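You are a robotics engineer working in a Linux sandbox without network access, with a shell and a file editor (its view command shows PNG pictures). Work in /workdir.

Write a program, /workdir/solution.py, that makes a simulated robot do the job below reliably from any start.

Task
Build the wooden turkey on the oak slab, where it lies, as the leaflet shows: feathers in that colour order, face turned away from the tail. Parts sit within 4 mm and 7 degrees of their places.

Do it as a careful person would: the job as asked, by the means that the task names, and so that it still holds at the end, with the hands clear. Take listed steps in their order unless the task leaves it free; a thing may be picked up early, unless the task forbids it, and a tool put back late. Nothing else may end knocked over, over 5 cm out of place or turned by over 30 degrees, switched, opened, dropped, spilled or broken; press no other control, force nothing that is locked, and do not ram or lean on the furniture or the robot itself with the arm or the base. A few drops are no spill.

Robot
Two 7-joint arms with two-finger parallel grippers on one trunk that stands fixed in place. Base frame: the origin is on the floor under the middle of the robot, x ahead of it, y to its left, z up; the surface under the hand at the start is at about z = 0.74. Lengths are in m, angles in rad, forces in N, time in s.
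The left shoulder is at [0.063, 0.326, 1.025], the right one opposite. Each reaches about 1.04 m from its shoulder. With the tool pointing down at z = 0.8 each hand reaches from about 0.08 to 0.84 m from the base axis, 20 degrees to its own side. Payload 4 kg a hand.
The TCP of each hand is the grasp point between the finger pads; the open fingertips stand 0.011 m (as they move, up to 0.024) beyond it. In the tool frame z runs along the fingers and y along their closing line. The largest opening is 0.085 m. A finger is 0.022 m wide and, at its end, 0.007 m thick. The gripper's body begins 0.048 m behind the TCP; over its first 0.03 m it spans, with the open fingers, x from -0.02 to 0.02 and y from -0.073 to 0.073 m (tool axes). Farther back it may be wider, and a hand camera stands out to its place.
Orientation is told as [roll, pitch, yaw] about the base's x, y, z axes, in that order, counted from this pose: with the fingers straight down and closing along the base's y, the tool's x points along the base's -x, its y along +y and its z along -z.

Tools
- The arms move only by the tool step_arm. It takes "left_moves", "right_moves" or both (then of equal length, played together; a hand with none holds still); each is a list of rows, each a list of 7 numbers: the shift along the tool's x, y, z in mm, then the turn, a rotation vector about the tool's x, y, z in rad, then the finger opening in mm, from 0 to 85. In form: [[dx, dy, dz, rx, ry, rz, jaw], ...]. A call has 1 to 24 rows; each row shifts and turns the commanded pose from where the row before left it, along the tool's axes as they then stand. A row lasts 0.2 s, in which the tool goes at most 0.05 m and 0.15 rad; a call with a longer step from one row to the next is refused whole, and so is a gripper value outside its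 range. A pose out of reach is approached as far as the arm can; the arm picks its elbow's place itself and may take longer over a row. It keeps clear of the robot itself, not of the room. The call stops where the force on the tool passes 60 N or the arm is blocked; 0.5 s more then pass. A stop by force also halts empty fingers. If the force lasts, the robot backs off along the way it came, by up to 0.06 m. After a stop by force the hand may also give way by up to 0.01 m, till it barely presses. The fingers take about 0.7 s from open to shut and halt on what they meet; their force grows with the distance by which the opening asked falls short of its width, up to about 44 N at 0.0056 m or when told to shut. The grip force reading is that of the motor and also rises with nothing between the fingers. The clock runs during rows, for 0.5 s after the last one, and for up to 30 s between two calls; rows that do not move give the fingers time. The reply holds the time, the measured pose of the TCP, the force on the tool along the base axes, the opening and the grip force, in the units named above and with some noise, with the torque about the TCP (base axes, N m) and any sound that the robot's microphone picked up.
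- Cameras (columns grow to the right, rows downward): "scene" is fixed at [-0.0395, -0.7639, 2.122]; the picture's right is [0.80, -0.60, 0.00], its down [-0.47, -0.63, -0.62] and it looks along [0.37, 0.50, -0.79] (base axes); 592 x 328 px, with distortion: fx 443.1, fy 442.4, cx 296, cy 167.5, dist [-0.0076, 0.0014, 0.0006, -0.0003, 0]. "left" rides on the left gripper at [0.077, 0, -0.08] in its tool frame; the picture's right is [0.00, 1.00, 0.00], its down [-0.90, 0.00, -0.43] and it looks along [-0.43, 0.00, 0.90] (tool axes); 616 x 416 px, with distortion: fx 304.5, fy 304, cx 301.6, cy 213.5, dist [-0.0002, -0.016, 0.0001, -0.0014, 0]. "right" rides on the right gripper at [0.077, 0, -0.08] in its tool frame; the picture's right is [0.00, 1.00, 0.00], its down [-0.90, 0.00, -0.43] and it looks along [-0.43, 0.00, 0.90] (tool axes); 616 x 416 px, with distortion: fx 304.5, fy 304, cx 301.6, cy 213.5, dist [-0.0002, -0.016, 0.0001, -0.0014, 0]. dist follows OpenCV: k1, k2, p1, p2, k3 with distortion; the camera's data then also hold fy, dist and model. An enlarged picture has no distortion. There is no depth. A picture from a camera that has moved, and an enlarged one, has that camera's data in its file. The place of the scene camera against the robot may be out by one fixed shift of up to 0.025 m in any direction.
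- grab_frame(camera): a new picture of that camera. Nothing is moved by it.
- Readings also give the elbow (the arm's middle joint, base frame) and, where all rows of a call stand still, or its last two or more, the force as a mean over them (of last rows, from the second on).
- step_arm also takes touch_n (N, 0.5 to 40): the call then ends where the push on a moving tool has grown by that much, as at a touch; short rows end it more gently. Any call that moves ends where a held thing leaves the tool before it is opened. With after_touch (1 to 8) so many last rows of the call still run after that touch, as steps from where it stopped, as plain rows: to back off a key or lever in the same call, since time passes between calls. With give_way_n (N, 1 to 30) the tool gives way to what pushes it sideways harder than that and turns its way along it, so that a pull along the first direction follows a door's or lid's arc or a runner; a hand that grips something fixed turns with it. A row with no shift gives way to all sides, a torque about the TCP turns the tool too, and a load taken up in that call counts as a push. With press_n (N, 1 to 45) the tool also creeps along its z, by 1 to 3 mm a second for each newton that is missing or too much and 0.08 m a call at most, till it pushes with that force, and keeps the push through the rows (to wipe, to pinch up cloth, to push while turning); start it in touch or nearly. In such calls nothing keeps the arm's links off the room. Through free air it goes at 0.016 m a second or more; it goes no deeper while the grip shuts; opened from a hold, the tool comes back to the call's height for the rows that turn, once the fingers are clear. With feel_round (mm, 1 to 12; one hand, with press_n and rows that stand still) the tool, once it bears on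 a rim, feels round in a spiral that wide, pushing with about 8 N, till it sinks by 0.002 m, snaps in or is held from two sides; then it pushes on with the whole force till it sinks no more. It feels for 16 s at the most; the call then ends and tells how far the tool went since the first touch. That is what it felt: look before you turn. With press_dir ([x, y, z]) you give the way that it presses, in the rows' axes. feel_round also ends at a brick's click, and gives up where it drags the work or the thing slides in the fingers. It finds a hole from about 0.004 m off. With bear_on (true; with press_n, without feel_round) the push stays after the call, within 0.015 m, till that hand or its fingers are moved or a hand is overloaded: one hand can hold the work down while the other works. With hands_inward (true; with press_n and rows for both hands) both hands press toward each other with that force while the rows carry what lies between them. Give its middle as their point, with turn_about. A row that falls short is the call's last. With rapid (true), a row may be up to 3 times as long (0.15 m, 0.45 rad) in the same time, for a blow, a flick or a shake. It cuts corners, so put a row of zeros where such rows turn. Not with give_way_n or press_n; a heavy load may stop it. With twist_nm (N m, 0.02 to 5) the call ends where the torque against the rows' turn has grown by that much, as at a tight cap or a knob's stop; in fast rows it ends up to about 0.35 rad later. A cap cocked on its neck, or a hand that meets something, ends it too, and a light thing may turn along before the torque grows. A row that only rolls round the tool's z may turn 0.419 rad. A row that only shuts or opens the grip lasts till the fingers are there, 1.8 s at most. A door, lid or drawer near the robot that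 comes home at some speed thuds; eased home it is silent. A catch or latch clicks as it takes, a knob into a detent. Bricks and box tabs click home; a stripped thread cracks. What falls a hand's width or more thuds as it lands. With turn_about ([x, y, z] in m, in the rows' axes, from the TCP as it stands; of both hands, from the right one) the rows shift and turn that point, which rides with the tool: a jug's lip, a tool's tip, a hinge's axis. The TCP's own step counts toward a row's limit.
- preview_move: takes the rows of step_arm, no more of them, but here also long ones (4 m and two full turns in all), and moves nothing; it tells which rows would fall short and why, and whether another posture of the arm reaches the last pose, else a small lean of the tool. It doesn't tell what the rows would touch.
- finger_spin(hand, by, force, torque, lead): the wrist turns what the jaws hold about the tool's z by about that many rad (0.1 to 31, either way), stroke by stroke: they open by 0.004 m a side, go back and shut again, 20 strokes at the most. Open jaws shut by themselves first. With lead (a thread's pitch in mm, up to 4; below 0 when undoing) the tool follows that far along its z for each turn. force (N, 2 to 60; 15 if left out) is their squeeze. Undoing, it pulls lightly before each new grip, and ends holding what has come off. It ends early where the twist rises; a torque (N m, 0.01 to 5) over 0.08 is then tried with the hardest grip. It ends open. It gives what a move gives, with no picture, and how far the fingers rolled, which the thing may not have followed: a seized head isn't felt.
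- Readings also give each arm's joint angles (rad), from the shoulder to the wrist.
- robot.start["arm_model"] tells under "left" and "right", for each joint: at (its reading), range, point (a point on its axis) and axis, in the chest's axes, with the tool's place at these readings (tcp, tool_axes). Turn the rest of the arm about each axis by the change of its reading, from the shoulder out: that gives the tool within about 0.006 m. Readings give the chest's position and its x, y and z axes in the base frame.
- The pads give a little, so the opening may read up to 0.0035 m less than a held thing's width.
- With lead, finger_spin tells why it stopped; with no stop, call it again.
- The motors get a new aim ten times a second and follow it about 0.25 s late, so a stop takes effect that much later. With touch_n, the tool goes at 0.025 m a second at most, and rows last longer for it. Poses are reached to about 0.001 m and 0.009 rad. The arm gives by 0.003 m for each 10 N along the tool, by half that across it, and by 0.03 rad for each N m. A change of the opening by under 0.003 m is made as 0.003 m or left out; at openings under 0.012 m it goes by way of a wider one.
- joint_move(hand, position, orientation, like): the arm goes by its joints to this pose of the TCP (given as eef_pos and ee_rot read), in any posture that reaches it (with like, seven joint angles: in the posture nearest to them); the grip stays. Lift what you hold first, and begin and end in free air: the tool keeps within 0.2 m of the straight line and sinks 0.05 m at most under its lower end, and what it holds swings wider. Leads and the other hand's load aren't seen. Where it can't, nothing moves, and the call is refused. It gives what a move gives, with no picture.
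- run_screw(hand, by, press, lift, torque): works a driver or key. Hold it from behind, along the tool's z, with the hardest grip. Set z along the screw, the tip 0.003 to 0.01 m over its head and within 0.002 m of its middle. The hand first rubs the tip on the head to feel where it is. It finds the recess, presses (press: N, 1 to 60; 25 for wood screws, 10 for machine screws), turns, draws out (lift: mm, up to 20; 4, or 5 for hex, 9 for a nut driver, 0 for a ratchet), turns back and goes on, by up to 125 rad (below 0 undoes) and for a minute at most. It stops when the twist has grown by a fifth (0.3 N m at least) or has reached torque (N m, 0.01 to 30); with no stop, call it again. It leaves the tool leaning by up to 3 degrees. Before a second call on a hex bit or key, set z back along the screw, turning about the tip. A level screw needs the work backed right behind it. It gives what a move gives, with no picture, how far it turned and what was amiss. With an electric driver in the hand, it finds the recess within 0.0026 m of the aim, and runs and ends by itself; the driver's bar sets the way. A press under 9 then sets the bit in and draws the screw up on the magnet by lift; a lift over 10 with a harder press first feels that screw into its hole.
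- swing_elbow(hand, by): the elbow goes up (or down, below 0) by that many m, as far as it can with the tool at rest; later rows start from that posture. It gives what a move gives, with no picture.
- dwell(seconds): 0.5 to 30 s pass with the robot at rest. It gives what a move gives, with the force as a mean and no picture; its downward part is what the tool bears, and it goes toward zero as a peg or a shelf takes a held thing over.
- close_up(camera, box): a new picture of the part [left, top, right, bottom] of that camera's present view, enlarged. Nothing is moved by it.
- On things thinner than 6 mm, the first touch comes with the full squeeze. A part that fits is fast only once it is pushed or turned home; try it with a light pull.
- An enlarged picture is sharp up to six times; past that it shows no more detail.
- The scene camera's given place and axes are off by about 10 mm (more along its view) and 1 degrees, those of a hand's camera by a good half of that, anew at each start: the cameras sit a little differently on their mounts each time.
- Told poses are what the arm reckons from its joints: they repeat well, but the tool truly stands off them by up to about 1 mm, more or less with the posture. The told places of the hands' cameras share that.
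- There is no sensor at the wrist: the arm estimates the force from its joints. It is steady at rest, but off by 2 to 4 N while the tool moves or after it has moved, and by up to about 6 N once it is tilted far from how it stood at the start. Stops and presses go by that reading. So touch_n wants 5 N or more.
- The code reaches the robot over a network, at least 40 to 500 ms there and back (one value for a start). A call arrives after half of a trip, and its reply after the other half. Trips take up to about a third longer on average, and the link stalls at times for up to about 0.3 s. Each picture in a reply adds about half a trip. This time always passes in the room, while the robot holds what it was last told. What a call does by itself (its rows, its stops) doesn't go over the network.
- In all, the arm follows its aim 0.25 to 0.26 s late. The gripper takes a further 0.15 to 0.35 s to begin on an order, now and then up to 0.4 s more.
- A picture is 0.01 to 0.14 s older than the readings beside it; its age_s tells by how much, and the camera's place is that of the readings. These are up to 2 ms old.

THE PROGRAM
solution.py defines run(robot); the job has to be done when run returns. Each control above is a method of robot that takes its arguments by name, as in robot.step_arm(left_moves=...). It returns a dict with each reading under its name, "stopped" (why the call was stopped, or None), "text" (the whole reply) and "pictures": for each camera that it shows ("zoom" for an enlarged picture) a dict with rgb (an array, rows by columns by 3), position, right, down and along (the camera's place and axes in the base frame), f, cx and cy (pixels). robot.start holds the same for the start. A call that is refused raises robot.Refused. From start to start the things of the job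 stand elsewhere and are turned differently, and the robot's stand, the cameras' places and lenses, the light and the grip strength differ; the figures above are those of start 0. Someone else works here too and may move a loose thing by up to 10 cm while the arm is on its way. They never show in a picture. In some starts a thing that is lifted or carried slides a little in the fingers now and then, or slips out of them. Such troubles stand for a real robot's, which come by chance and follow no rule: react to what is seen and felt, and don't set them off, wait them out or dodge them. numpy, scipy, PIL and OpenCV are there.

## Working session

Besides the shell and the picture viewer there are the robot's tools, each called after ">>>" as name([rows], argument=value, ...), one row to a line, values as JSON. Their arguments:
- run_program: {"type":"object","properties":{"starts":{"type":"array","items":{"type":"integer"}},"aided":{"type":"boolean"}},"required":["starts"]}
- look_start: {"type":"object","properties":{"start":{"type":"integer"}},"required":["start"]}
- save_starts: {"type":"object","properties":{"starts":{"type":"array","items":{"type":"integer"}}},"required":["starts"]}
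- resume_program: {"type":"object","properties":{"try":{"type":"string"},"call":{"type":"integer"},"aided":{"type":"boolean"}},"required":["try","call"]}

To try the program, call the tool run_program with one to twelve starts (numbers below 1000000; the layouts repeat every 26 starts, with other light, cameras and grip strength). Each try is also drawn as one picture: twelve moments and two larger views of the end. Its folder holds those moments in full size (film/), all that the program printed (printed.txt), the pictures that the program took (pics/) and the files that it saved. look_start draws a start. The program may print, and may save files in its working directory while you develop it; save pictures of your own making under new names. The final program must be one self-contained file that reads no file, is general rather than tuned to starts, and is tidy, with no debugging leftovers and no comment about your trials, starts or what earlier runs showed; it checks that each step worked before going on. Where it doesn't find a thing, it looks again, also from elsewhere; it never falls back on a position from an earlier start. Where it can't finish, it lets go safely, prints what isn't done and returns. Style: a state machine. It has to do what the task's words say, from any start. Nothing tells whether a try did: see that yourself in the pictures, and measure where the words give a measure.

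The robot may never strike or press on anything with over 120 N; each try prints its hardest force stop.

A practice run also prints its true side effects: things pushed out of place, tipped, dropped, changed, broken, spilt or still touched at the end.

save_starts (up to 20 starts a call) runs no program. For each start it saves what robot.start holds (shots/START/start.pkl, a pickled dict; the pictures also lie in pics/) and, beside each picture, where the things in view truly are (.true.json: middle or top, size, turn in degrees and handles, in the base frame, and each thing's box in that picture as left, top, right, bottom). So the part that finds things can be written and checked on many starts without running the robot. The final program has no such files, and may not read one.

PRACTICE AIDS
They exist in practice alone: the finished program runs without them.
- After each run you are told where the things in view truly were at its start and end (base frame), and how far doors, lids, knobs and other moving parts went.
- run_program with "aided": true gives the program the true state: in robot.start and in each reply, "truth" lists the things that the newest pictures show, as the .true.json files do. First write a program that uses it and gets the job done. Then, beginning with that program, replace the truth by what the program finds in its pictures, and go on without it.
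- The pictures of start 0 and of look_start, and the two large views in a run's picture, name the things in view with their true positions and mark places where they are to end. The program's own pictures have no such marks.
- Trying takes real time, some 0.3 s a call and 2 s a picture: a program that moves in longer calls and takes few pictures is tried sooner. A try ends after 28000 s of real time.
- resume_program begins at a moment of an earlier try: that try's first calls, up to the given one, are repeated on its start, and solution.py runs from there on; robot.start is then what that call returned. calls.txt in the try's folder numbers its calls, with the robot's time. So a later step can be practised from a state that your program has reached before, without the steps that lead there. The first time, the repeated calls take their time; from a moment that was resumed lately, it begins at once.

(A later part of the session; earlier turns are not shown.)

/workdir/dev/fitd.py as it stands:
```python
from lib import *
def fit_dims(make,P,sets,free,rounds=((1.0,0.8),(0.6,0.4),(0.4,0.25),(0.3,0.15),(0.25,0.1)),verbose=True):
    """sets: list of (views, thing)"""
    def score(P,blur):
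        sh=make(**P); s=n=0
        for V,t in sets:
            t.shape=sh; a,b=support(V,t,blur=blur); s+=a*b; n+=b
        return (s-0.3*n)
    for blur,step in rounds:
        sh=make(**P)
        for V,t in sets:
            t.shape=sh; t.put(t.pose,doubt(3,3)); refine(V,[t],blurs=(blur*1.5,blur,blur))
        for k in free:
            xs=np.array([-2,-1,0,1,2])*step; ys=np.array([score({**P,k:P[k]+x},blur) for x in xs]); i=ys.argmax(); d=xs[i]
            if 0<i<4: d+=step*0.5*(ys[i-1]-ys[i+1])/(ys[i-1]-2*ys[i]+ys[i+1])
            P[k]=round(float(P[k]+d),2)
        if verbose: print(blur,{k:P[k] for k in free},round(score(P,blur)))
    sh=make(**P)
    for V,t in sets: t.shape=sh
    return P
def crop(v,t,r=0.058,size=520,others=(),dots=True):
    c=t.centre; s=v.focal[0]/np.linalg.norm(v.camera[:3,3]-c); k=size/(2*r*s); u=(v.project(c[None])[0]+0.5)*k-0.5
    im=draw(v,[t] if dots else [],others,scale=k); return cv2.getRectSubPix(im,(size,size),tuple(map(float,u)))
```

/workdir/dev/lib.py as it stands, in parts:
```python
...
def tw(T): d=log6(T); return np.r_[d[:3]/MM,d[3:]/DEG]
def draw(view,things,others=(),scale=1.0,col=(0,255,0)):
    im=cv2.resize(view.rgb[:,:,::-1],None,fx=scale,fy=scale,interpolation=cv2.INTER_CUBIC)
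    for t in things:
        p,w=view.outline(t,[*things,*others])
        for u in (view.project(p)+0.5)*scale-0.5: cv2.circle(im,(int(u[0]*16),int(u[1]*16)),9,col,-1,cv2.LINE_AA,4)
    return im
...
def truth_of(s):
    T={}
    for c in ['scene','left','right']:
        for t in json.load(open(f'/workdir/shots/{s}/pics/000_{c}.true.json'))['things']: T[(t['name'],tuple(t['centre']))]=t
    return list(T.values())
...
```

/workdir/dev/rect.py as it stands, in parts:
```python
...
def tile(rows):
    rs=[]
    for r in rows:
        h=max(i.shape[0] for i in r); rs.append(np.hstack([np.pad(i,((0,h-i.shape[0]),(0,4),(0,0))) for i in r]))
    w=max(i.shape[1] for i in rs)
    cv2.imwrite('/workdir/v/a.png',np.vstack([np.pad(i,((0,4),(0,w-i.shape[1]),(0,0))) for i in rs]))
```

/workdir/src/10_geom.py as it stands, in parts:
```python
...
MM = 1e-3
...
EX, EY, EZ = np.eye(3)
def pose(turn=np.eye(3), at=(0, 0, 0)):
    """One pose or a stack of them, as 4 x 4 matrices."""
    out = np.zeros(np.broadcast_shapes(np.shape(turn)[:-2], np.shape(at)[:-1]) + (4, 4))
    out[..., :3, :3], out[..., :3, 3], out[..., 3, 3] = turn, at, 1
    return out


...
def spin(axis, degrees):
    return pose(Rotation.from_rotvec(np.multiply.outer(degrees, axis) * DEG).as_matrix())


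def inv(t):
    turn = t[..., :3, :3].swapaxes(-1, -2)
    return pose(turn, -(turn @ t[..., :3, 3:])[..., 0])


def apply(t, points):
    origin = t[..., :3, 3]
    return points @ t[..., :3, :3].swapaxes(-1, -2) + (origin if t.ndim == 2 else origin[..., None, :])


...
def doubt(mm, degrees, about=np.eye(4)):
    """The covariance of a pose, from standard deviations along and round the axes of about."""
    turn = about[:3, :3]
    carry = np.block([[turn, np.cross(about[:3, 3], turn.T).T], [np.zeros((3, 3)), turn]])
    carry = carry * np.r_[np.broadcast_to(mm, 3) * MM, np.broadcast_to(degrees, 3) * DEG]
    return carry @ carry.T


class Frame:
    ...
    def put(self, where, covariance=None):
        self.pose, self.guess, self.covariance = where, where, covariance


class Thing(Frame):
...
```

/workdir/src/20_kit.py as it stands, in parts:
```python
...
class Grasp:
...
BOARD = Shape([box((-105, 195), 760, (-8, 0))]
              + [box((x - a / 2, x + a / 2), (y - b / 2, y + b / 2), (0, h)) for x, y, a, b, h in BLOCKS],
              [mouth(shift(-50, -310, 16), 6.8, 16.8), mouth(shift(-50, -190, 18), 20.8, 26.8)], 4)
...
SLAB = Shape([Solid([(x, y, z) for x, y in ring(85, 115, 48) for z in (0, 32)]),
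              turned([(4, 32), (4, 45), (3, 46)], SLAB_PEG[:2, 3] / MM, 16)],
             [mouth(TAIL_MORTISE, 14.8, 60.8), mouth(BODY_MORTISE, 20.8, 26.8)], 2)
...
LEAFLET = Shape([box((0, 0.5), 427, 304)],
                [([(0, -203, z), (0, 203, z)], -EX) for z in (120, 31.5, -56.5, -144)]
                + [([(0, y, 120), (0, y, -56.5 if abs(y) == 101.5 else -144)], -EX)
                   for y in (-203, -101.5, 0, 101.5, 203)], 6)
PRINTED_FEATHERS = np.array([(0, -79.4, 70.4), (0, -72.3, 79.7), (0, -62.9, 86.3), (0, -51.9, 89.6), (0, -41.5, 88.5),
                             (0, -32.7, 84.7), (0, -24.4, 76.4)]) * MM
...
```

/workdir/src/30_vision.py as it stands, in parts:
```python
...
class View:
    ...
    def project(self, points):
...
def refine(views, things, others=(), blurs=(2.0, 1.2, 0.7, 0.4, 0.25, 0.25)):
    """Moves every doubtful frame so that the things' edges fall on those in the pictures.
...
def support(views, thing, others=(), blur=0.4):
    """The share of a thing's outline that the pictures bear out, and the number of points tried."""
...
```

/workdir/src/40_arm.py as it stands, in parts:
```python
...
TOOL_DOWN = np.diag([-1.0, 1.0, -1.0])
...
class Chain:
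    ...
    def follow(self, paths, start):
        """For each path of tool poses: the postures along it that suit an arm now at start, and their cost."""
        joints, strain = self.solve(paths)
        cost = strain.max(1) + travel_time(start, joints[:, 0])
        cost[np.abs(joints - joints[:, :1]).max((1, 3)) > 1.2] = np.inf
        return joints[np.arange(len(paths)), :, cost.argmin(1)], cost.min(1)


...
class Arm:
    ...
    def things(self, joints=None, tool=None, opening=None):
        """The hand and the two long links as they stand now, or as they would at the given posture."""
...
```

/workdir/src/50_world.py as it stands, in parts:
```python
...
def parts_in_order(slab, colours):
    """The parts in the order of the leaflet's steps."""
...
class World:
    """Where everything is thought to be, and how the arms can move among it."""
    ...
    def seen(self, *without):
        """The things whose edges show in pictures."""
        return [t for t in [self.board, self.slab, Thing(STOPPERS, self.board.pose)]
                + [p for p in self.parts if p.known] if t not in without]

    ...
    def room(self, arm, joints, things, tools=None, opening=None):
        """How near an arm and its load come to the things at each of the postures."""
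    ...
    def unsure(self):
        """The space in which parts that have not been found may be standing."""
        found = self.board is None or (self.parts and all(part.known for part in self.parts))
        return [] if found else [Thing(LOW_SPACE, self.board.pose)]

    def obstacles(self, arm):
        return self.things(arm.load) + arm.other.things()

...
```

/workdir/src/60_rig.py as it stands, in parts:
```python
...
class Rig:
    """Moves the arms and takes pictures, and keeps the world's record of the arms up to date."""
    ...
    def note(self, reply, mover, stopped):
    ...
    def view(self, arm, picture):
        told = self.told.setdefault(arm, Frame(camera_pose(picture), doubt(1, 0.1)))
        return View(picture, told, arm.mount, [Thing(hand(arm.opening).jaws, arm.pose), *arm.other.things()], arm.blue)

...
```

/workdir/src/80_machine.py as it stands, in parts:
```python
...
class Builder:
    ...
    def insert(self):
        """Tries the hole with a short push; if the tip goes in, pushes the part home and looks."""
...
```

>>> run_program(starts=[1,2,3,6,10,13,17,19,22])

```text
start 1: the program ran to its end; ended at 94 s after 41 calls; force stops 0; side effects: none; picture: runs/009_start1/film.png
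truly, at the start (base frame, m): tail holder middle [0.75, -0.335, 0.807], turned -90.0 degrees; red feather middle [0.533, 0.215, 0.804], turned -90.0 degrees; orange feather middle [0.653, 0.095, 0.804], turned -90.0 degrees; yellow feather middle [0.533, 0.155, 0.804], turned -90.0 degrees; green feather middle [0.653, 0.215, 0.804], turned -90.0 degrees; yellow feather middle [0.653, 0.275, 0.804], turned -90.0 degrees; orange feather middle [0.533, 0.095, 0.804], turned -90.0 degrees; red feather middle [0.653, 0.155, 0.804], turned -90.0 degrees; turkey body middle [0.649, -0.506, 0.788], turned -7.0 degrees; turkey wing middle [0.645, -0.31, 0.789], turned -90.0 degrees; turkey wing middle [0.645, -0.375, 0.789], turned -90.0 degrees; turkey head middle [0.572, -0.344, 0.759], turned 92.0 degrees; turkey hat middle [0.736, -0.042, 0.762], turned -105.0 degrees; wooden pumpkin middle [0.732, -0.158, 0.768], turned 17.0 degrees; oak slab middle [0.59, -0.075, 0.771], turned -90.0 degrees; turkey board middle [0.635, -0.075, 0.753], turned -90.0 degrees
truly, at the end (base frame, m): tail holder middle [0.75, -0.335, 0.807], turned -90.0 degrees; red feather middle [0.533, 0.215, 0.804], turned -90.0 degrees; orange feather middle [0.653, 0.095, 0.804], turned -90.0 degrees; yellow feather middle [0.533, 0.155, 0.804], turned -90.0 degrees; green feather middle [0.653, 0.215, 0.804], turned -90.0 degrees; yellow feather middle [0.653, 0.275, 0.804], turned -90.0 degrees; orange feather middle [0.533, 0.095, 0.804], turned -90.0 degrees; red feather middle [0.653, 0.155, 0.804], turned -90.0 degrees; turkey body middle [0.649, -0.506, 0.788], turned -7.0 degrees; turkey wing middle [0.645, -0.31, 0.789], turned -90.0 degrees; turkey wing middle [0.645, -0.375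, 0.789], turned -90.0 degrees; turkey head middle [0.572, -0.344, 0.759], turned 92.0 degrees; turkey hat middle [0.736, -0.042, 0.762], turned -105.0 degrees; wooden pumpkin middle [0.732, -0.158, 0.768], turned 17.0 degrees; turkey leaflet middle [0.909, -0.098, 0.873], turned -92.0 degrees; turkey board middle [0.635, -0.075, 0.753], turned -90.0 degrees
seated 0 sim 93 calls 41 wall 104 cpu 15

start 2: the program ran to its end; ended at 77 s after 33 calls; force stops 0; side effects: none; picture: runs/009_start2/film.png
truly, at the start (base frame, m): tail holder middle [0.8, -0.135, 0.807], turned -90.0 degrees; red feather middle [0.583, 0.415, 0.804], turned -90.0 degrees; orange feather middle [0.703, 0.295, 0.804], turned -90.0 degrees; yellow feather middle [0.583, 0.355, 0.804], turned -90.0 degrees; green feather middle [0.703, 0.415, 0.804], turned -90.0 degrees; yellow feather middle [0.703, 0.475, 0.804], turned -90.0 degrees; orange feather middle [0.583, 0.295, 0.804], turned -90.0 degrees; red feather middle [0.703, 0.355, 0.804], turned -90.0 degrees; turkey body middle [0.655, -0.095, 0.796], turned 85.0 degrees; turkey wing middle [0.695, -0.11, 0.789], turned -90.0 degrees; turkey wing middle [0.695, -0.175, 0.789], turned -90.0 degrees; turkey head middle [0.73, -0.096, 0.759], turned 6.0 degrees; turkey hat middle [0.778, 0.212, 0.762], turned -112.0 degrees; wooden pumpkin middle [0.801, 0.108, 0.768], turned 57.0 degrees; oak slab middle [0.64, 0.125, 0.771], turned -90.0 degrees; turkey board middle [0.685, 0.125, 0.753], turned -90.0 degrees
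truly, at the end (base frame, m): tail holder middle [0.8, -0.135, 0.807], turned -90.0 degrees; red feather middle [0.583, 0.415, 0.804], turned -90.0 degrees; orange feather middle [0.703, 0.295, 0.804], turned -90.0 degrees; yellow feather middle [0.583, 0.355, 0.804], turned -90.0 degrees; green feather middle [0.703, 0.415, 0.804], turned -90.0 degrees; yellow feather middle [0.703, 0.475, 0.804], turned -90.0 degrees; orange feather middle [0.583, 0.295, 0.804], turned -90.0 degrees; red feather middle [0.703, 0.355, 0.804], turned -90.0 degrees; turkey body middle [0.655, -0.095, 0.796], turned 85.0 degrees; turkey wing middle [0.695, -0.11, 0.789], turned -90.0 degrees; turkey wing middle [0.695, -0.175, 0.789], turned -90.0 degrees; turkey head middle [0.73, -0.096, 0.759], turned 6.0 degrees; turkey hat middle [0.778, 0.212, 0.762], turned -112.0 degrees; wooden pumpkin middle [0.801, 0.108, 0.768], turned 57.0 degrees; oak slab middle [0.64, 0.125, 0.771], turned -90.0 degrees; turkey board middle [0.685, 0.125, 0.753], turned -90.0 degrees
seated 0 sim 76 calls 33 wall 82 cpu 13

start 3: the program ran to its end; ended at 40 s after 17 calls; force stops 0; side effects: none; picture: runs/009_start3/film.png
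truly, at the start (base frame, m): tail holder middle [0.75, -0.285, 0.807], turned -90.0 degrees; red feather middle [0.533, 0.265, 0.804], turned -90.0 degrees; orange feather middle [0.653, 0.145, 0.804], turned -90.0 degrees; yellow feather middle [0.533, 0.205, 0.804], turned -90.0 degrees; green feather middle [0.653, 0.265, 0.804], turned -90.0 degrees; yellow feather middle [0.653, 0.325, 0.804], turned -90.0 degrees; orange feather middle [0.533, 0.145, 0.804], turned -90.0 degrees; red feather middle [0.653, 0.205, 0.804], turned -90.0 degrees; turkey body middle [0.694, -0.23, 0.796], turned -85.0 degrees; turkey wing middle [0.645, -0.26, 0.789], turned -90.0 degrees; turkey wing middle [0.645, -0.325, 0.789], turned -90.0 degrees; turkey head middle [0.587, -0.278, 0.758], turned -26.0 degrees; turkey hat middle [0.776, -0.006, 0.762], turned 73.0 degrees; wooden pumpkin middle [0.768, -0.075, 0.768], turned -17.0 degrees; oak slab middle [0.59, -0.025, 0.771], turned -90.0 degrees
truly, at the end (base frame, m): tail holder middle [0.75, -0.285, 0.807], turned -90.0 degrees; red feather middle [0.533, 0.265, 0.804], turned -90.0 degrees; orange feather middle [0.653, 0.145, 0.804], turned -90.0 degrees; yellow feather middle [0.533, 0.205, 0.804], turned -90.0 degrees; green feather middle [0.653, 0.265, 0.804], turned -90.0 degrees; yellow feather middle [0.653, 0.325, 0.804], turned -90.0 degrees; orange feather middle [0.533, 0.145, 0.804], turned -90.0 degrees; red feather middle [0.653, 0.205, 0.804], turned -90.0 degrees; turkey body middle [0.694, -0.23, 0.796], turned -85.0 degrees; turkey wing middle [0.645, -0.26, 0.789], turned -90.0 degrees; turkey wing middle [0.645, -0.325, 0.789], turned -90.0 degrees; turkey head middle [0.587, -0.278,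 0.758], turned -26.0 degrees; turkey hat middle [0.776, -0.006, 0.762], turned 73.0 degrees; wooden pumpkin middle [0.768, -0.075, 0.768], turned -17.0 degrees; oak slab middle [0.59, -0.025, 0.771], turned -90.0 degrees; turkey board middle [0.635, -0.025, 0.753], turned -90.0 degrees
locate: the left arm cannot get out of the way
seated 0 sim 40 calls 17 wall 46 cpu 12

start 6: the program ran to its end; ended at 85 s after 33 calls; force stops 0; side effects: none; picture: runs/009_start6/film.png
truly, at the start (base frame, m): tail holder middle [0.8, -0.135, 0.807], turned -90.0 degrees; red feather middle [0.583, 0.415, 0.804], turned -90.0 degrees; orange feather middle [0.703, 0.295, 0.804], turned -90.0 degrees; yellow feather middle [0.583, 0.355, 0.804], turned -90.0 degrees; green feather middle [0.703, 0.415, 0.804], turned -90.0 degrees; yellow feather middle [0.703, 0.475, 0.804], turned -90.0 degrees; orange feather middle [0.583, 0.295, 0.804], turned -90.0 degrees; red feather middle [0.703, 0.355, 0.804], turned -90.0 degrees; turkey body middle [0.452, -0.042, 0.758], turned 106.0 degrees; turkey wing middle [0.695, -0.11, 0.789], turned -90.0 degrees; turkey wing middle [0.695, -0.175, 0.789], turned -90.0 degrees; turkey head middle [0.649, -0.162, 0.758], turned 163.0 degrees; turkey hat middle [0.763, 0.151, 0.762], turned -169.0 degrees; wooden pumpkin middle [0.769, 0.043, 0.768], turned -13.0 degrees; oak slab middle [0.64, 0.125, 0.771], turned -90.0 degrees; turkey board middle [0.685, 0.125, 0.753], turned -90.0 degrees
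truly, at the end (base frame, m): tail holder middle [0.8, -0.135, 0.807], turned -90.0 degrees; red feather middle [0.583, 0.415, 0.804], turned -90.0 degrees; orange feather middle [0.703, 0.295, 0.804], turned -90.0 degrees; yellow feather middle [0.583, 0.355, 0.804], turned -90.0 degrees; green feather middle [0.703, 0.415, 0.804], turned -90.0 degrees; yellow feather middle [0.703, 0.475, 0.804], turned -90.0 degrees; orange feather middle [0.583, 0.295, 0.804], turned -90.0 degrees; red feather middle [0.703, 0.355, 0.804], turned -90.0 degrees; turkey body middle [0.452, -0.042, 0.758], turned 106.0 degrees; turkey wing middle [0.695, -0.11, 0.789], turned -90.0 degrees; turkey wing middle [0.695, -0.175, 0.789], turned -90.0 degrees; turkey head middle [0.649, -0.162, 0.758], turned 163.0 degrees; turkey hat middle [0.763, 0.151, 0.762], turned -169.0 degrees; wooden pumpkin middle [0.769, 0.043, 0.768], turned -13.0 degrees; oak slab middle [0.64, 0.125, 0.771], turned -90.0 degrees; turkey board middle [0.685, 0.125, 0.753], turned -90.0 degrees
seated 0 sim 84 calls 33 wall 85 cpu 13

start 10: the program ran to its end; ended at 124 s after 46 calls; force stops 0; side effects: none; picture: runs/009_start10/film.png
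truly, at the start (base frame, m): tail holder middle [0.75, -0.235, 0.807], turned -90.0 degrees; red feather middle [0.533, 0.315, 0.804], turned -90.0 degrees; orange feather middle [0.653, 0.195, 0.804], turned -90.0 degrees; yellow feather middle [0.533, 0.255, 0.804], turned -90.0 degrees; green feather middle [0.653, 0.315, 0.804], turned -90.0 degrees; yellow feather middle [0.653, 0.375, 0.804], turned -90.0 degrees; orange feather middle [0.533, 0.195, 0.804], turned -90.0 degrees; red feather middle [0.653, 0.255, 0.804], turned -90.0 degrees; turkey body middle [0.364, -0.12, 0.788], turned -156.0 degrees; turkey wing middle [0.645, -0.21, 0.789], turned -90.0 degrees; turkey wing middle [0.645, -0.275, 0.789], turned -90.0 degrees; turkey head middle [0.835, -0.302, 0.75], turned -5.0 degrees; turkey hat middle [0.748, 0.029, 0.762], turned 24.0 degrees; wooden pumpkin middle [0.735, -0.063, 0.768], turned 56.0 degrees; oak slab middle [0.59, 0.025, 0.771], turned -90.0 degrees; turkey board middle [0.635, 0.025, 0.753], turned -90.0 degrees
truly, at the end (base frame, m): tail holder middle [0.75, -0.235, 0.807], turned -90.0 degrees; red feather middle [0.533, 0.315, 0.804], turned -90.0 degrees; orange feather middle [0.653, 0.195, 0.804], turned -90.0 degrees; yellow feather middle [0.533, 0.255, 0.804], turned -90.0 degrees; green feather middle [0.653, 0.315, 0.804], turned -90.0 degrees; yellow feather middle [0.653, 0.375, 0.804], turned -90.0 degrees; orange feather middle [0.533, 0.195, 0.804], turned -90.0 degrees; red feather middle [0.653, 0.255, 0.804], turned -90.0 degrees; turkey body middle [0.364, -0.12, 0.788], turned -156.0 degrees; turkey wing middle [0.645, -0.21, 0.789], turned -90.0 degrees; turkey wing middle [0.645, -0.275, 0.789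], turned -90.0 degrees; turkey head middle [0.835, -0.302, 0.75], turned -5.0 degrees; turkey hat middle [0.748, 0.029, 0.762], turned 24.0 degrees; wooden pumpkin middle [0.735, -0.063, 0.768], turned 56.0 degrees; turkey leaflet middle [0.91, 0.025, 0.873], turned -90.0 degrees; turkey board middle [0.635, 0.025, 0.753], turned -90.0 degrees
seated 0 sim 123 calls 46 wall 130 cpu 38

start 13: the program ran to its end; ended at 189 s after 79 calls; force stops 0; side effects: none; picture: runs/009_start13/film.png
truly, at the start (base frame, m): tail holder middle [0.75, -0.235, 0.807], turned -90.0 degrees; red feather middle [0.533, 0.315, 0.804], turned -90.0 degrees; orange feather middle [0.653, 0.195, 0.804], turned -90.0 degrees; yellow feather middle [0.533, 0.255, 0.804], turned -90.0 degrees; green feather middle [0.653, 0.315, 0.804], turned -90.0 degrees; yellow feather middle [0.653, 0.375, 0.804], turned -90.0 degrees; orange feather middle [0.533, 0.195, 0.804], turned -90.0 degrees; red feather middle [0.653, 0.255, 0.804], turned -90.0 degrees; turkey body middle [0.301, -0.104, 0.788], turned 107.0 degrees; turkey wing middle [0.645, -0.21, 0.789], turned -90.0 degrees; turkey wing middle [0.645, -0.275, 0.789], turned -90.0 degrees; turkey head middle [0.684, -0.212, 0.762], turned 117.0 degrees; turkey hat middle [0.721, 0.054, 0.762], turned 101.0 degrees; wooden pumpkin middle [0.744, -0.077, 0.768], turned 152.0 degrees; oak slab middle [0.59, 0.025, 0.771], turned -90.0 degrees; turkey board middle [0.635, 0.025, 0.753], turned -90.0 degrees
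truly, at the end (base frame, m): tail holder middle [0.75, -0.235, 0.807], turned -90.0 degrees; red feather middle [0.533, 0.315, 0.804], turned -90.0 degrees; orange feather middle [0.653, 0.195, 0.804], turned -90.0 degrees; yellow feather middle [0.533, 0.255, 0.804], turned -90.0 degrees; green feather middle [0.653, 0.315, 0.804], turned -90.0 degrees; yellow feather middle [0.653, 0.375, 0.804], turned -90.0 degrees; orange feather middle [0.533, 0.195, 0.804], turned -90.0 degrees; red feather middle [0.653, 0.255, 0.804], turned -90.0 degrees; turkey body middle [0.301, -0.104, 0.788], turned 107.0 degrees; turkey wing middle [0.645, -0.21, 0.789], turned -90.0 degrees; turkey wing middle [0.645, -0.275, 0.789], turned -90.0 degrees; turkey head middle [0.684, -0.212, 0.762], turned 117.0 degrees; turkey hat middle [0.721, 0.054, 0.762], turned 101.0 degrees; wooden pumpkin middle [0.744, -0.077, 0.768], turned 152.0 degrees; oak slab middle [0.59, 0.025, 0.771], turned -90.0 degrees; turkey board middle [0.635, 0.025, 0.753], turned -90.0 degrees
seated 0 sim 189 calls 79 wall 217 cpu 59

start 17: the program ran to its end; ended at 123 s after 46 calls; force stops 0; side effects: none; picture: runs/009_start17/film.png
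truly, at the start (base frame, m): tail holder middle [0.75, -0.235, 0.807], turned -90.0 degrees; red feather middle [0.533, 0.315, 0.804], turned -90.0 degrees; orange feather middle [0.653, 0.195, 0.804], turned -90.0 degrees; yellow feather middle [0.533, 0.255, 0.804], turned -90.0 degrees; green feather middle [0.653, 0.315, 0.804], turned -90.0 degrees; yellow feather middle [0.653, 0.375, 0.804], turned -90.0 degrees; orange feather middle [0.533, 0.195, 0.804], turned -90.0 degrees; red feather middle [0.653, 0.255, 0.804], turned -90.0 degrees; turkey body middle [0.61, -0.162, 0.785], turned -118.0 degrees; turkey wing middle [0.648, -0.213, 0.789], turned -91.0 degrees; turkey wing middle [0.645, -0.275, 0.789], turned -90.0 degrees; turkey head middle [0.855, -0.293, 0.75], turned -33.0 degrees; turkey hat middle [0.767, 0.079, 0.762], turned -165.0 degrees; wooden pumpkin middle [0.74, -0.035, 0.768], turned -90.0 degrees; oak slab middle [0.59, 0.025, 0.771], turned -90.0 degrees; turkey board middle [0.635, 0.025, 0.753], turned -90.0 degrees
truly, at the end (base frame, m): tail holder middle [0.75, -0.235, 0.807], turned -90.0 degrees; red feather middle [0.533, 0.315, 0.804], turned -90.0 degrees; orange feather middle [0.653, 0.195, 0.804], turned -90.0 degrees; yellow feather middle [0.533, 0.255, 0.804], turned -90.0 degrees; green feather middle [0.653, 0.315, 0.804], turned -90.0 degrees; yellow feather middle [0.653, 0.375, 0.804], turned -90.0 degrees; orange feather middle [0.533, 0.195, 0.804], turned -90.0 degrees; red feather middle [0.653, 0.255, 0.804], turned -90.0 degrees; turkey body middle [0.61, -0.162, 0.785], turned -118.0 degrees; turkey wing middle [0.648, -0.213, 0.789], turned -91.0 degrees; turkey wing middle [0.645, -0.275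, 0.789], turned -90.0 degrees; turkey head middle [0.855, -0.293, 0.75], turned -33.0 degrees; turkey hat middle [0.767, 0.079, 0.762], turned -165.0 degrees; wooden pumpkin middle [0.74, -0.035, 0.768], turned -90.0 degrees; turkey board middle [0.635, 0.025, 0.753], turned -90.0 degrees; oak slab middle [0.59, 0.025, 0.771], turned -90.0 degrees
seated 0 sim 122 calls 46 wall 133 cpu 27

start 19: the program ran to its end; ended at 71 s after 33 calls; force stops 0; side effects: none; picture: runs/009_start19/film.png
truly, at the start (base frame, m): tail holder middle [0.75, -0.235, 0.807], turned -90.0 degrees; red feather middle [0.533, 0.315, 0.804], turned -90.0 degrees; orange feather middle [0.653, 0.195, 0.804], turned -90.0 degrees; yellow feather middle [0.533, 0.255, 0.804], turned -90.0 degrees; green feather middle [0.653, 0.315, 0.804], turned -90.0 degrees; yellow feather middle [0.653, 0.375, 0.804], turned -90.0 degrees; orange feather middle [0.533, 0.195, 0.804], turned -90.0 degrees; red feather middle [0.653, 0.255, 0.804], turned -90.0 degrees; turkey body middle [0.606, -0.143, 0.796], turned 168.0 degrees; turkey wing middle [0.645, -0.21, 0.789], turned -90.0 degrees; turkey wing middle [0.645, -0.275, 0.789], turned -90.0 degrees; turkey head middle [0.677, -0.362, 0.757], turned -167.0 degrees; turkey hat middle [0.728, 0.099, 0.762], turned -166.0 degrees; wooden pumpkin middle [0.769, -0.028, 0.768], turned 62.0 degrees; oak slab middle [0.59, 0.025, 0.771], turned -90.0 degrees; turkey board middle [0.635, 0.025, 0.753], turned -90.0 degrees
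truly, at the end (base frame, m): tail holder middle [0.75, -0.235, 0.807], turned -90.0 degrees; red feather middle [0.533, 0.315, 0.804], turned -90.0 degrees; orange feather middle [0.653, 0.195, 0.804], turned -90.0 degrees; yellow feather middle [0.533, 0.255, 0.804], turned -90.0 degrees; green feather middle [0.653, 0.315, 0.804], turned -90.0 degrees; yellow feather middle [0.653, 0.375, 0.804], turned -90.0 degrees; orange feather middle [0.533, 0.195, 0.804], turned -90.0 degrees; red feather middle [0.653, 0.255, 0.804], turned -90.0 degrees; turkey body middle [0.606, -0.143, 0.796], turned 168.0 degrees; turkey wing middle [0.645, -0.21, 0.789], turned -90.0 degrees; turkey wing middle [0.645, -0.275, 0.789], turned -90.0 degrees; turkey head middle [0.677, -0.362, 0.757], turned -167.0 degrees; turkey hat middle [0.728, 0.099, 0.762], turned -166.0 degrees; wooden pumpkin middle [0.769, -0.028, 0.768], turned 62.0 degrees; oak slab middle [0.59, 0.025, 0.771], turned -90.0 degrees; turkey board middle [0.635, 0.025, 0.753], turned -90.0 degrees
seated 0 sim 70 calls 33 wall 81 cpu 17

start 22: the program ran to its end; ended at 96 s after 37 calls; force stops 0; side effects: none; picture: runs/009_start22/film.png
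truly, at the start (base frame, m): tail holder middle [0.75, -0.235, 0.807], turned -90.0 degrees; red feather middle [0.533, 0.315, 0.804], turned -90.0 degrees; orange feather middle [0.653, 0.195, 0.804], turned -90.0 degrees; yellow feather middle [0.533, 0.255, 0.804], turned -90.0 degrees; green feather middle [0.653, 0.315, 0.804], turned -90.0 degrees; yellow feather middle [0.653, 0.375, 0.804], turned -90.0 degrees; orange feather middle [0.533, 0.195, 0.804], turned -90.0 degrees; red feather middle [0.653, 0.255, 0.804], turned -90.0 degrees; turkey body middle [0.494, -0.461, 0.758], turned 158.0 degrees; turkey wing middle [0.645, -0.21, 0.789], turned -90.0 degrees; turkey wing middle [0.645, -0.275, 0.789], turned -90.0 degrees; turkey head middle [0.596, -0.191, 0.759], turned 29.0 degrees; turkey hat middle [0.772, 0.036, 0.762], turned -17.0 degrees; wooden pumpkin middle [0.718, -0.029, 0.768], turned 85.0 degrees; oak slab middle [0.59, 0.025, 0.771], turned -90.0 degrees; turkey board middle [0.635, 0.025, 0.753], turned -90.0 degrees
truly, at the end (base frame, m): tail holder middle [0.75, -0.235, 0.807], turned -90.0 degrees; red feather middle [0.533, 0.315, 0.804], turned -90.0 degrees; orange feather middle [0.653, 0.195, 0.804], turned -90.0 degrees; yellow feather middle [0.533, 0.255, 0.804], turned -90.0 degrees; green feather middle [0.653, 0.315, 0.804], turned -90.0 degrees; yellow feather middle [0.653, 0.375, 0.804], turned -90.0 degrees; orange feather middle [0.533, 0.195, 0.804], turned -90.0 degrees; red feather middle [0.653, 0.255, 0.804], turned -90.0 degrees; turkey body middle [0.494, -0.461, 0.758], turned 158.0 degrees; turkey wing middle [0.645, -0.21, 0.789], turned -90.0 degrees; turkey wing middle [0.645, -0.275, 0.789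], turned -90.0 degrees; turkey head middle [0.596, -0.191, 0.759], turned 29.0 degrees; turkey hat middle [0.772, 0.036, 0.762], turned -17.0 degrees; wooden pumpkin middle [0.718, -0.029, 0.768], turned 85.0 degrees; turkey leaflet middle [0.91, 0.025, 0.873], turned -90.0 degrees; turkey board middle [0.635, 0.025, 0.753], turned -90.0 degrees
seated 0 sim 96 calls 37 wall 98 cpu 16
```

```bash
cd /workdir && ls runs/009_start1 && cat >> dev/lib.py <<'E'
def marks(d):
    out=[]; f=open(f'/workdir/runs/{d}/log.pkl','rb')
    while True:
        try: n,kw,r=pickle.load(f)
        except EOFError: break
        if n=='mark': out.append((kw,r))
    return out
def restore(w,S):
    if S['board'] is None: return
    w.board,w.slab,w.leaflet=Thing(BOARD,S['board']),Thing(SLAB,S['slab']),Thing(LEAFLET,S['leaflet'])
    if S['parts']:
        w.parts=parts_in_order(w.slab,[p[1] for p in S['parts'][1:8]])
        for p,(n,c,X,k,s) in zip(w.parts,S['parts']): p.put(X); p.known=k; p.seated=s
    for a,(m,blue,load,hold,g,jaw,aim) in zip(w.arms,S['arms']):
        a.mount.put(m); a.blue=blue; a.load=None if load is None else w.parts[load]; a.hold=hold; a.grasp=g and Grasp(*g); a.jaw=jaw; a.aim=aim
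def replay(d,call):
    """world as of the first mark at or after a call number, and the views so far as (call, view)"""
    f=open(f'/workdir/runs/{d}/log.pkl','rb'); k=0; V=[]; rows=[]
    while True:
        try: n,kw,r=pickle.load(f)
        except EOFError: break
        if n=='start': w=World(dict(r,pictures={c:dict(p,rgb=cv2.imdecode(p['rgb'],1)) for c,p in r['pictures'].items()})); rig=Rig(None,w); continue
        if n=='mark':
            S=r
            if k>=call: break
            continue
        k+=1
        if 'refused' in r: continue
        if n in('grab_frame','close_up'):
            if k>call-40:
                a=w.left if kw['camera']=='left' else w.right; p=list(r['pictures'].values())[0]; p['rgb']=cv2.imdecode(p['rgb'],1); v=rig.view(a,p); v.arm=a; V.append((k,v))
        else: rig.note(r,w.left if 'left_moves' in kw or kw.get('hand')=='left' else w.right,None)
    restore(w,S)
    for k,v in V: v.blue=v.arm.blue
    return w,dict(V),S
E
cat > /tmp/d1.py <<'E'
import sys; sys.path.insert(0,'/workdir/dev')
from lib import *
for d in sorted(glob.glob(f'/workdir/runs/{sys.argv[1]}_*')):
    d=os.path.basename(d); s=int(d.split('start')[1])%26; S=marks(d)[-1][1]; T={t['name'].split()[-1]:t for t in truth_of(s)}
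    out=f"{d} {''.join(p[1][0] for p in S['parts'][1:8])} "
    for n,c,X,k,se in S['parts']:
        if n in('body','head','hat','pumpkin'):
            K=globals()[n.upper()]; out+=f"{n} "+(str(((apply(X,K.shape.centre)-T[n]['centre'])/MM).round(0)) if k and n in T else str(k))+(str(X[2,:3]) if n in('body','head') else '')+' '
    print(out); print('    ',' '.join(l.split()[1][:4] if 'examine' in l else l.split()[1] for l in open(f'/workdir/runs/{d}/trace.txt') if 'examine' in l or 'identify' in l))
E
python3 /tmp/d1.py 009; cat runs/009_start13/trace.txt | grep -v identify
```

```text
calls.txt
film
film.png
log.pkl
pics
printed.txt
solution.py
trace.txt
009_start1 roygyor body [-2.  1. -3.][0. 0. 1.] pumpkin [-1.  0.  1.] head [-1.  0. -1.][0.83 0.55 0.11] hat [-1.  0. -0.] 
     0.9 body 0.86 head 0.82 pump 0.07 hat 0.94 hat
009_start10 roygyor body [ 385. -122.  -30.][-0.04  0.74  0.67] pumpkin [0. 1. 1.] head [ 1.  1. -1.][ 0.82 -0.54  0.2 ] hat [-2.  1. -1.] 
     0.95 hat 0.82 pump 0.89 head 0.53 0.52 body 0.25 body 0.33 body 0.82 body
009_start13 rrygyoo body [-1.  0. -1.][-0.  0.  1.] pumpkin [-2.  1.  1.] head [-0.  0. -1.][1.   0.   0.04] hat [0. 0. 0.] 
     0.96 hat 0.82 pump 0.92 head 0.22 body 0.37 body 0.44 body 0.44 body 0.33 body 0.37 body 0.49 body 0.32 body 0.28 body 0.93 body
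009_start17 roygyor body [ 1. -0. -1.][0.8  0.32 0.5 ] pumpkin [1. 0. 0.] head [ 2. -1. -2.][ 0.82 -0.54  0.2 ] hat [-0.  0. -0.] 
     0.14 body 0.83 pump 0.83 head 0.86 body 0.05 hat 0.95 hat
009_start19 roygyor body [-1.  0. -2.][-0. -0.  1.] pumpkin [-1. -0.  1.] head [-1.  0. -1.][ 0.79 -0.49  0.37] hat [-1.  0.  0.] 
     0.93 body 0.97 hat 0.82 pump 0.92 head
009_start2 oorrgyy body [0. 0. 0.][-0.  0.  1.] pumpkin [-2.  2.  2.] head [ 1. -0. -0.][ 0.92 -0.24  0.3 ] hat [-1.  0.  1.] 
     0.89 head 0.82 pump 0.91 body 0.93 hat
009_start22 roygyor body [ 0. -1. -2.][ 1. -0.  0.] pumpkin [-0. -1. -1.] head [ 0. -2. -2.][0.83 0.55 0.12] hat [ 2. -0. -0.] 
     0.85 body 0.88 head 0.82 pump 0.97 hat
009_start3 roygyor body False[0. 0. 1.] pumpkin False head False[0. 0. 1.] hat False 
     
009_start6 roygyor body [-1. -1. -2.][ 1. -0. -0.] pumpkin [ 1. -1. -1.] head [-1. -1. -2.][ 0.82 -0.54  0.19] hat [ 1. -0. -0.] 
     0.89 head 0.86 body 0.86 pump 0.95 hat
[0|0s] SURVEY None
   park right
[14|32s] READ None
[18|39s] SORT None
[20|42s] CHOOSE None
[20|42s] LOCATE None
   examine hat [714.67  42.1  775.32] True [0. 0. 1.]
   examine pumpkin [740.1  -80.91 781.57] True [-0.  0.  1.]
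   examine head [ 685.53 -214.88  773.07] True [1.   0.   0.04]
   examine body [551.65  36.68 827.5 ] False [0. 0. 1.]
   examine body [ 665.53 -207.38  809.57] False [0. 0. 1.]
   examine body [ 738.04 -223.4   809.57] False [0. 0. 1.]
   examine body [ 741.56 -175.92  809.17] False [0. 0. 1.]
   examine body [656.18  71.12 795.5 ] False [0. 0. 1.]
   examine body [830.15 -26.94 801.57] False [0. 0. 1.]
   examine body [657.24 205.62 795.17] False [0. 0. 1.]
   examine body [ 807.05 -218.94  801.5 ] False [0. 0. 1.]
   examine body [659.64   4.62 795.17] False [0. 0. 1.]
   examine body [291.61 -98.68 787.5 ] True [-0.  0.  1.]
[79|189s] CHOOSE None
[79|189s] PICK tail
```

```bash
cd /workdir && cat > /tmp/d2.py <<'E'
import sys; sys.path.insert(0,'/workdir/dev')
from fitd import *
ims=[]
for d in('009_start2','009_start13'):
    n=[int(l[1:].split('|')[0]) for l in open(f'/workdir/runs/{d}/trace.txt') if 'SORT' in l][0]
    w,V,S=replay(d,n); v=V[n]; im=draw(v,[w.leaflet]); print(tw(inv(w.board.pose)@w.leaflet.pose))
    for u in v.project(apply(w.leaflet.pose,PRINTED_FEATHERS)): cv2.circle(im,tuple(u.astype(int)),4,(255,0,255),1)
    ims.append(cv2.resize(im,None,fx=.75,fy=.75))
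w,V,S=replay('009_start10',46); ks=sorted(V)[-2:]
tile([ims,[cv2.resize(draw(V[k],[w.parts[8]],w.seen()),None,fx=.75,fy=.75) for k in ks]])
print(w.parts[8].centre)
E
python3 /tmp/d2.py; cat runs/009_start3/trace.txt
```

```text
[301.8  -16.34 123.61   0.53  29.57  -0.06]
[304.52  17.3  124.21   0.56  29.19  -0.36]
[ 0.75 -0.24  0.76]
[0|0s] SURVEY None
   park right
[11|22s] READ None
[15|35s] SORT None
[17|40s] CHOOSE None
[17|40s] LOCATE None
   park left
  TROUBLE the left arm cannot get out of the way
[17|40s] RECOVER None
```

View /workdir/v/a.png

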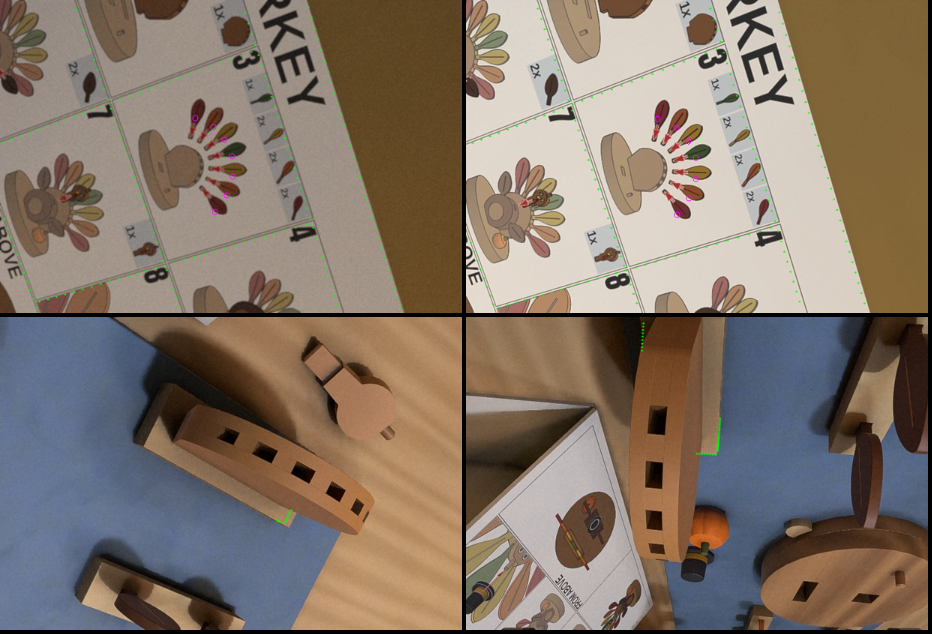

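```bash
cd /workdir && cat > /tmp/d3.py <<'E'
import sys; sys.path.insert(0,'/workdir/dev')
from fitd import *
w,V,S=replay('009_start3',17)
for a in w.arms: print(a.side,a.pose[:3,3],a.pose[:3,2],a.joints,w.room(a,a.joints[None],w.obstacles(a))/MM,w.room(a,a.joints[None],w.unsure())/MM,w.room(a,a.joints[None],a.other.things())/MM)
a=w.left
tools = np.array([pose(TOOL_DOWN, (0.4, y, 1.03)) @ spin(EZ, roll) for y in (0.42, 0.55) for roll in range(0, 360, 30)])
j,c=a.chain.follow(tools[:,None],a.joints)
for i in np.argsort(c)[:6]:
    J=np.linspace(a.joints,j[i,0],12); print(c[i].round(1),j[i,0],w.room(a,J,w.things())/MM,w.room(a,J,w.unsure())/MM,w.room(a,J,a.other.things())/MM)
for d in('009_start2','009_start13'):
    n=[int(l[1:].split('|')[0]) for l in open(f'/workdir/runs/{d}/trace.txt') if 'SORT' in l][0]
    w,V,S=replay(d,n); v=V[n]; L=w.leaflet; print(support([V[n-1]],L,blur=1),support([v],L,blur=0.5)); L.put(L.pose,doubt(3,0.3)); v.told.put(v.told.pose); refine([v],[L],blurs=(4,3,2,1,0.6)); print(tw(inv(L.guess)@L.pose),support([v],L,blur=0.5))
E
python3 /tmp/d3.py
```

```text
left [ 0.56 -0.09  0.92] [ 0.19  0.39 -0.9 ] [0.93 1.15 0.26 0.41 0.19 1.75 0.15] [20.] [20.] [20.]
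right [0.53 0.18 1.09] [ 0.2   0.28 -0.94] [ 0.79  0.72 -0.04  0.73 -0.03  1.34  1.15] [19.66] [20.] [19.66]
2.3 [-0.26  0.13  0.    1.77 -0.    1.24  0.26] [20. 20. 20. 20. 20. 20. 20. 20. 20. 20. 20. 20.] [20. 20. 20. 20. 20. 20. 20. 20. 20. 20. 20. 20.] [ 20.    12.81  -8.37 -62.99 -89.41 -47.26 -18.25 -15.92  17.37  20.    20.    20.  ]
2.3 [-0.26  0.13  0.    1.77  0.    1.24 -0.26] [20. 20. 20. 20. 20. 20. 20. 20. 20. 20. 20. 20.] [20. 20. 20. 20. 20. 20. 20. 20. 20. 20. 20. 20.] [ 20.    12.81  -8.36 -62.96 -89.44 -47.31 -18.26 -15.99  17.28  20.    20.    20.  ]
2.4 [-0.26  0.13  0.    1.77 -0.    1.24  0.79] [20. 20. 20. 20. 20. 20. 20. 20. 20. 20. 20. 20.] [20. 20. 20. 20. 20. 20. 20. 20. 20. 20. 20. 20.] [ 20.    12.8   -8.37 -63.03 -89.38 -47.2  -18.22 -15.84  17.46  20.    20.    20.  ]
2.4 [-0.58  0.25  0.    1.62  0.    1.27  0.05] [20. 20. 20. 20. 20. 20. 20. 20. 20. 20. 20. 20.] [20. 20. 20. 20. 20. 20. 20. 20. 20. 20. 20. 20.] [ 20.    18.45 -26.16 -91.66 -57.3  -37.4    2.32  20.    20.    20.    20.    20.  ]
2.5 [-0.26  0.13  0.    1.77  0.    1.24 -0.79] [20. 20. 20. 20. 20. 20. 20. 20. 20. 20. 20. 20.] [20. 20. 20. 20. 20. 20. 20. 20. 20. 20. 20. 20.] [ 20.    12.82  -8.35 -62.94 -89.48 -47.33 -18.25 -16.05  17.23  20.    20.    20.  ]
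2.5 [-0.58  0.25  0.    1.62 -0.    1.27  0.58] [20. 20. 20. 20. 20. 20. 20. 20. 20. 20. 20. 20.] [20. 20. 20. 20. 20. 20. 20. 20. 20. 20. 20. 20.] [ 20.    18.45 -26.18 -91.69 -57.26 -37.4    2.38  20.    20.    20.    20.    20.  ]
(0.5724852279535937, 689) (0.45784664619754123, 159)
[ 1.98  1.52  0.35 -0.33 -0.03  0.16] (0.6445983459697163, 158)
(0.6647261206249089, 616) (0.4125773661122108, 151)
[ 1.11  1.61  1.24 -0.11  0.04  0.06] (0.7766178510232068, 154)
```

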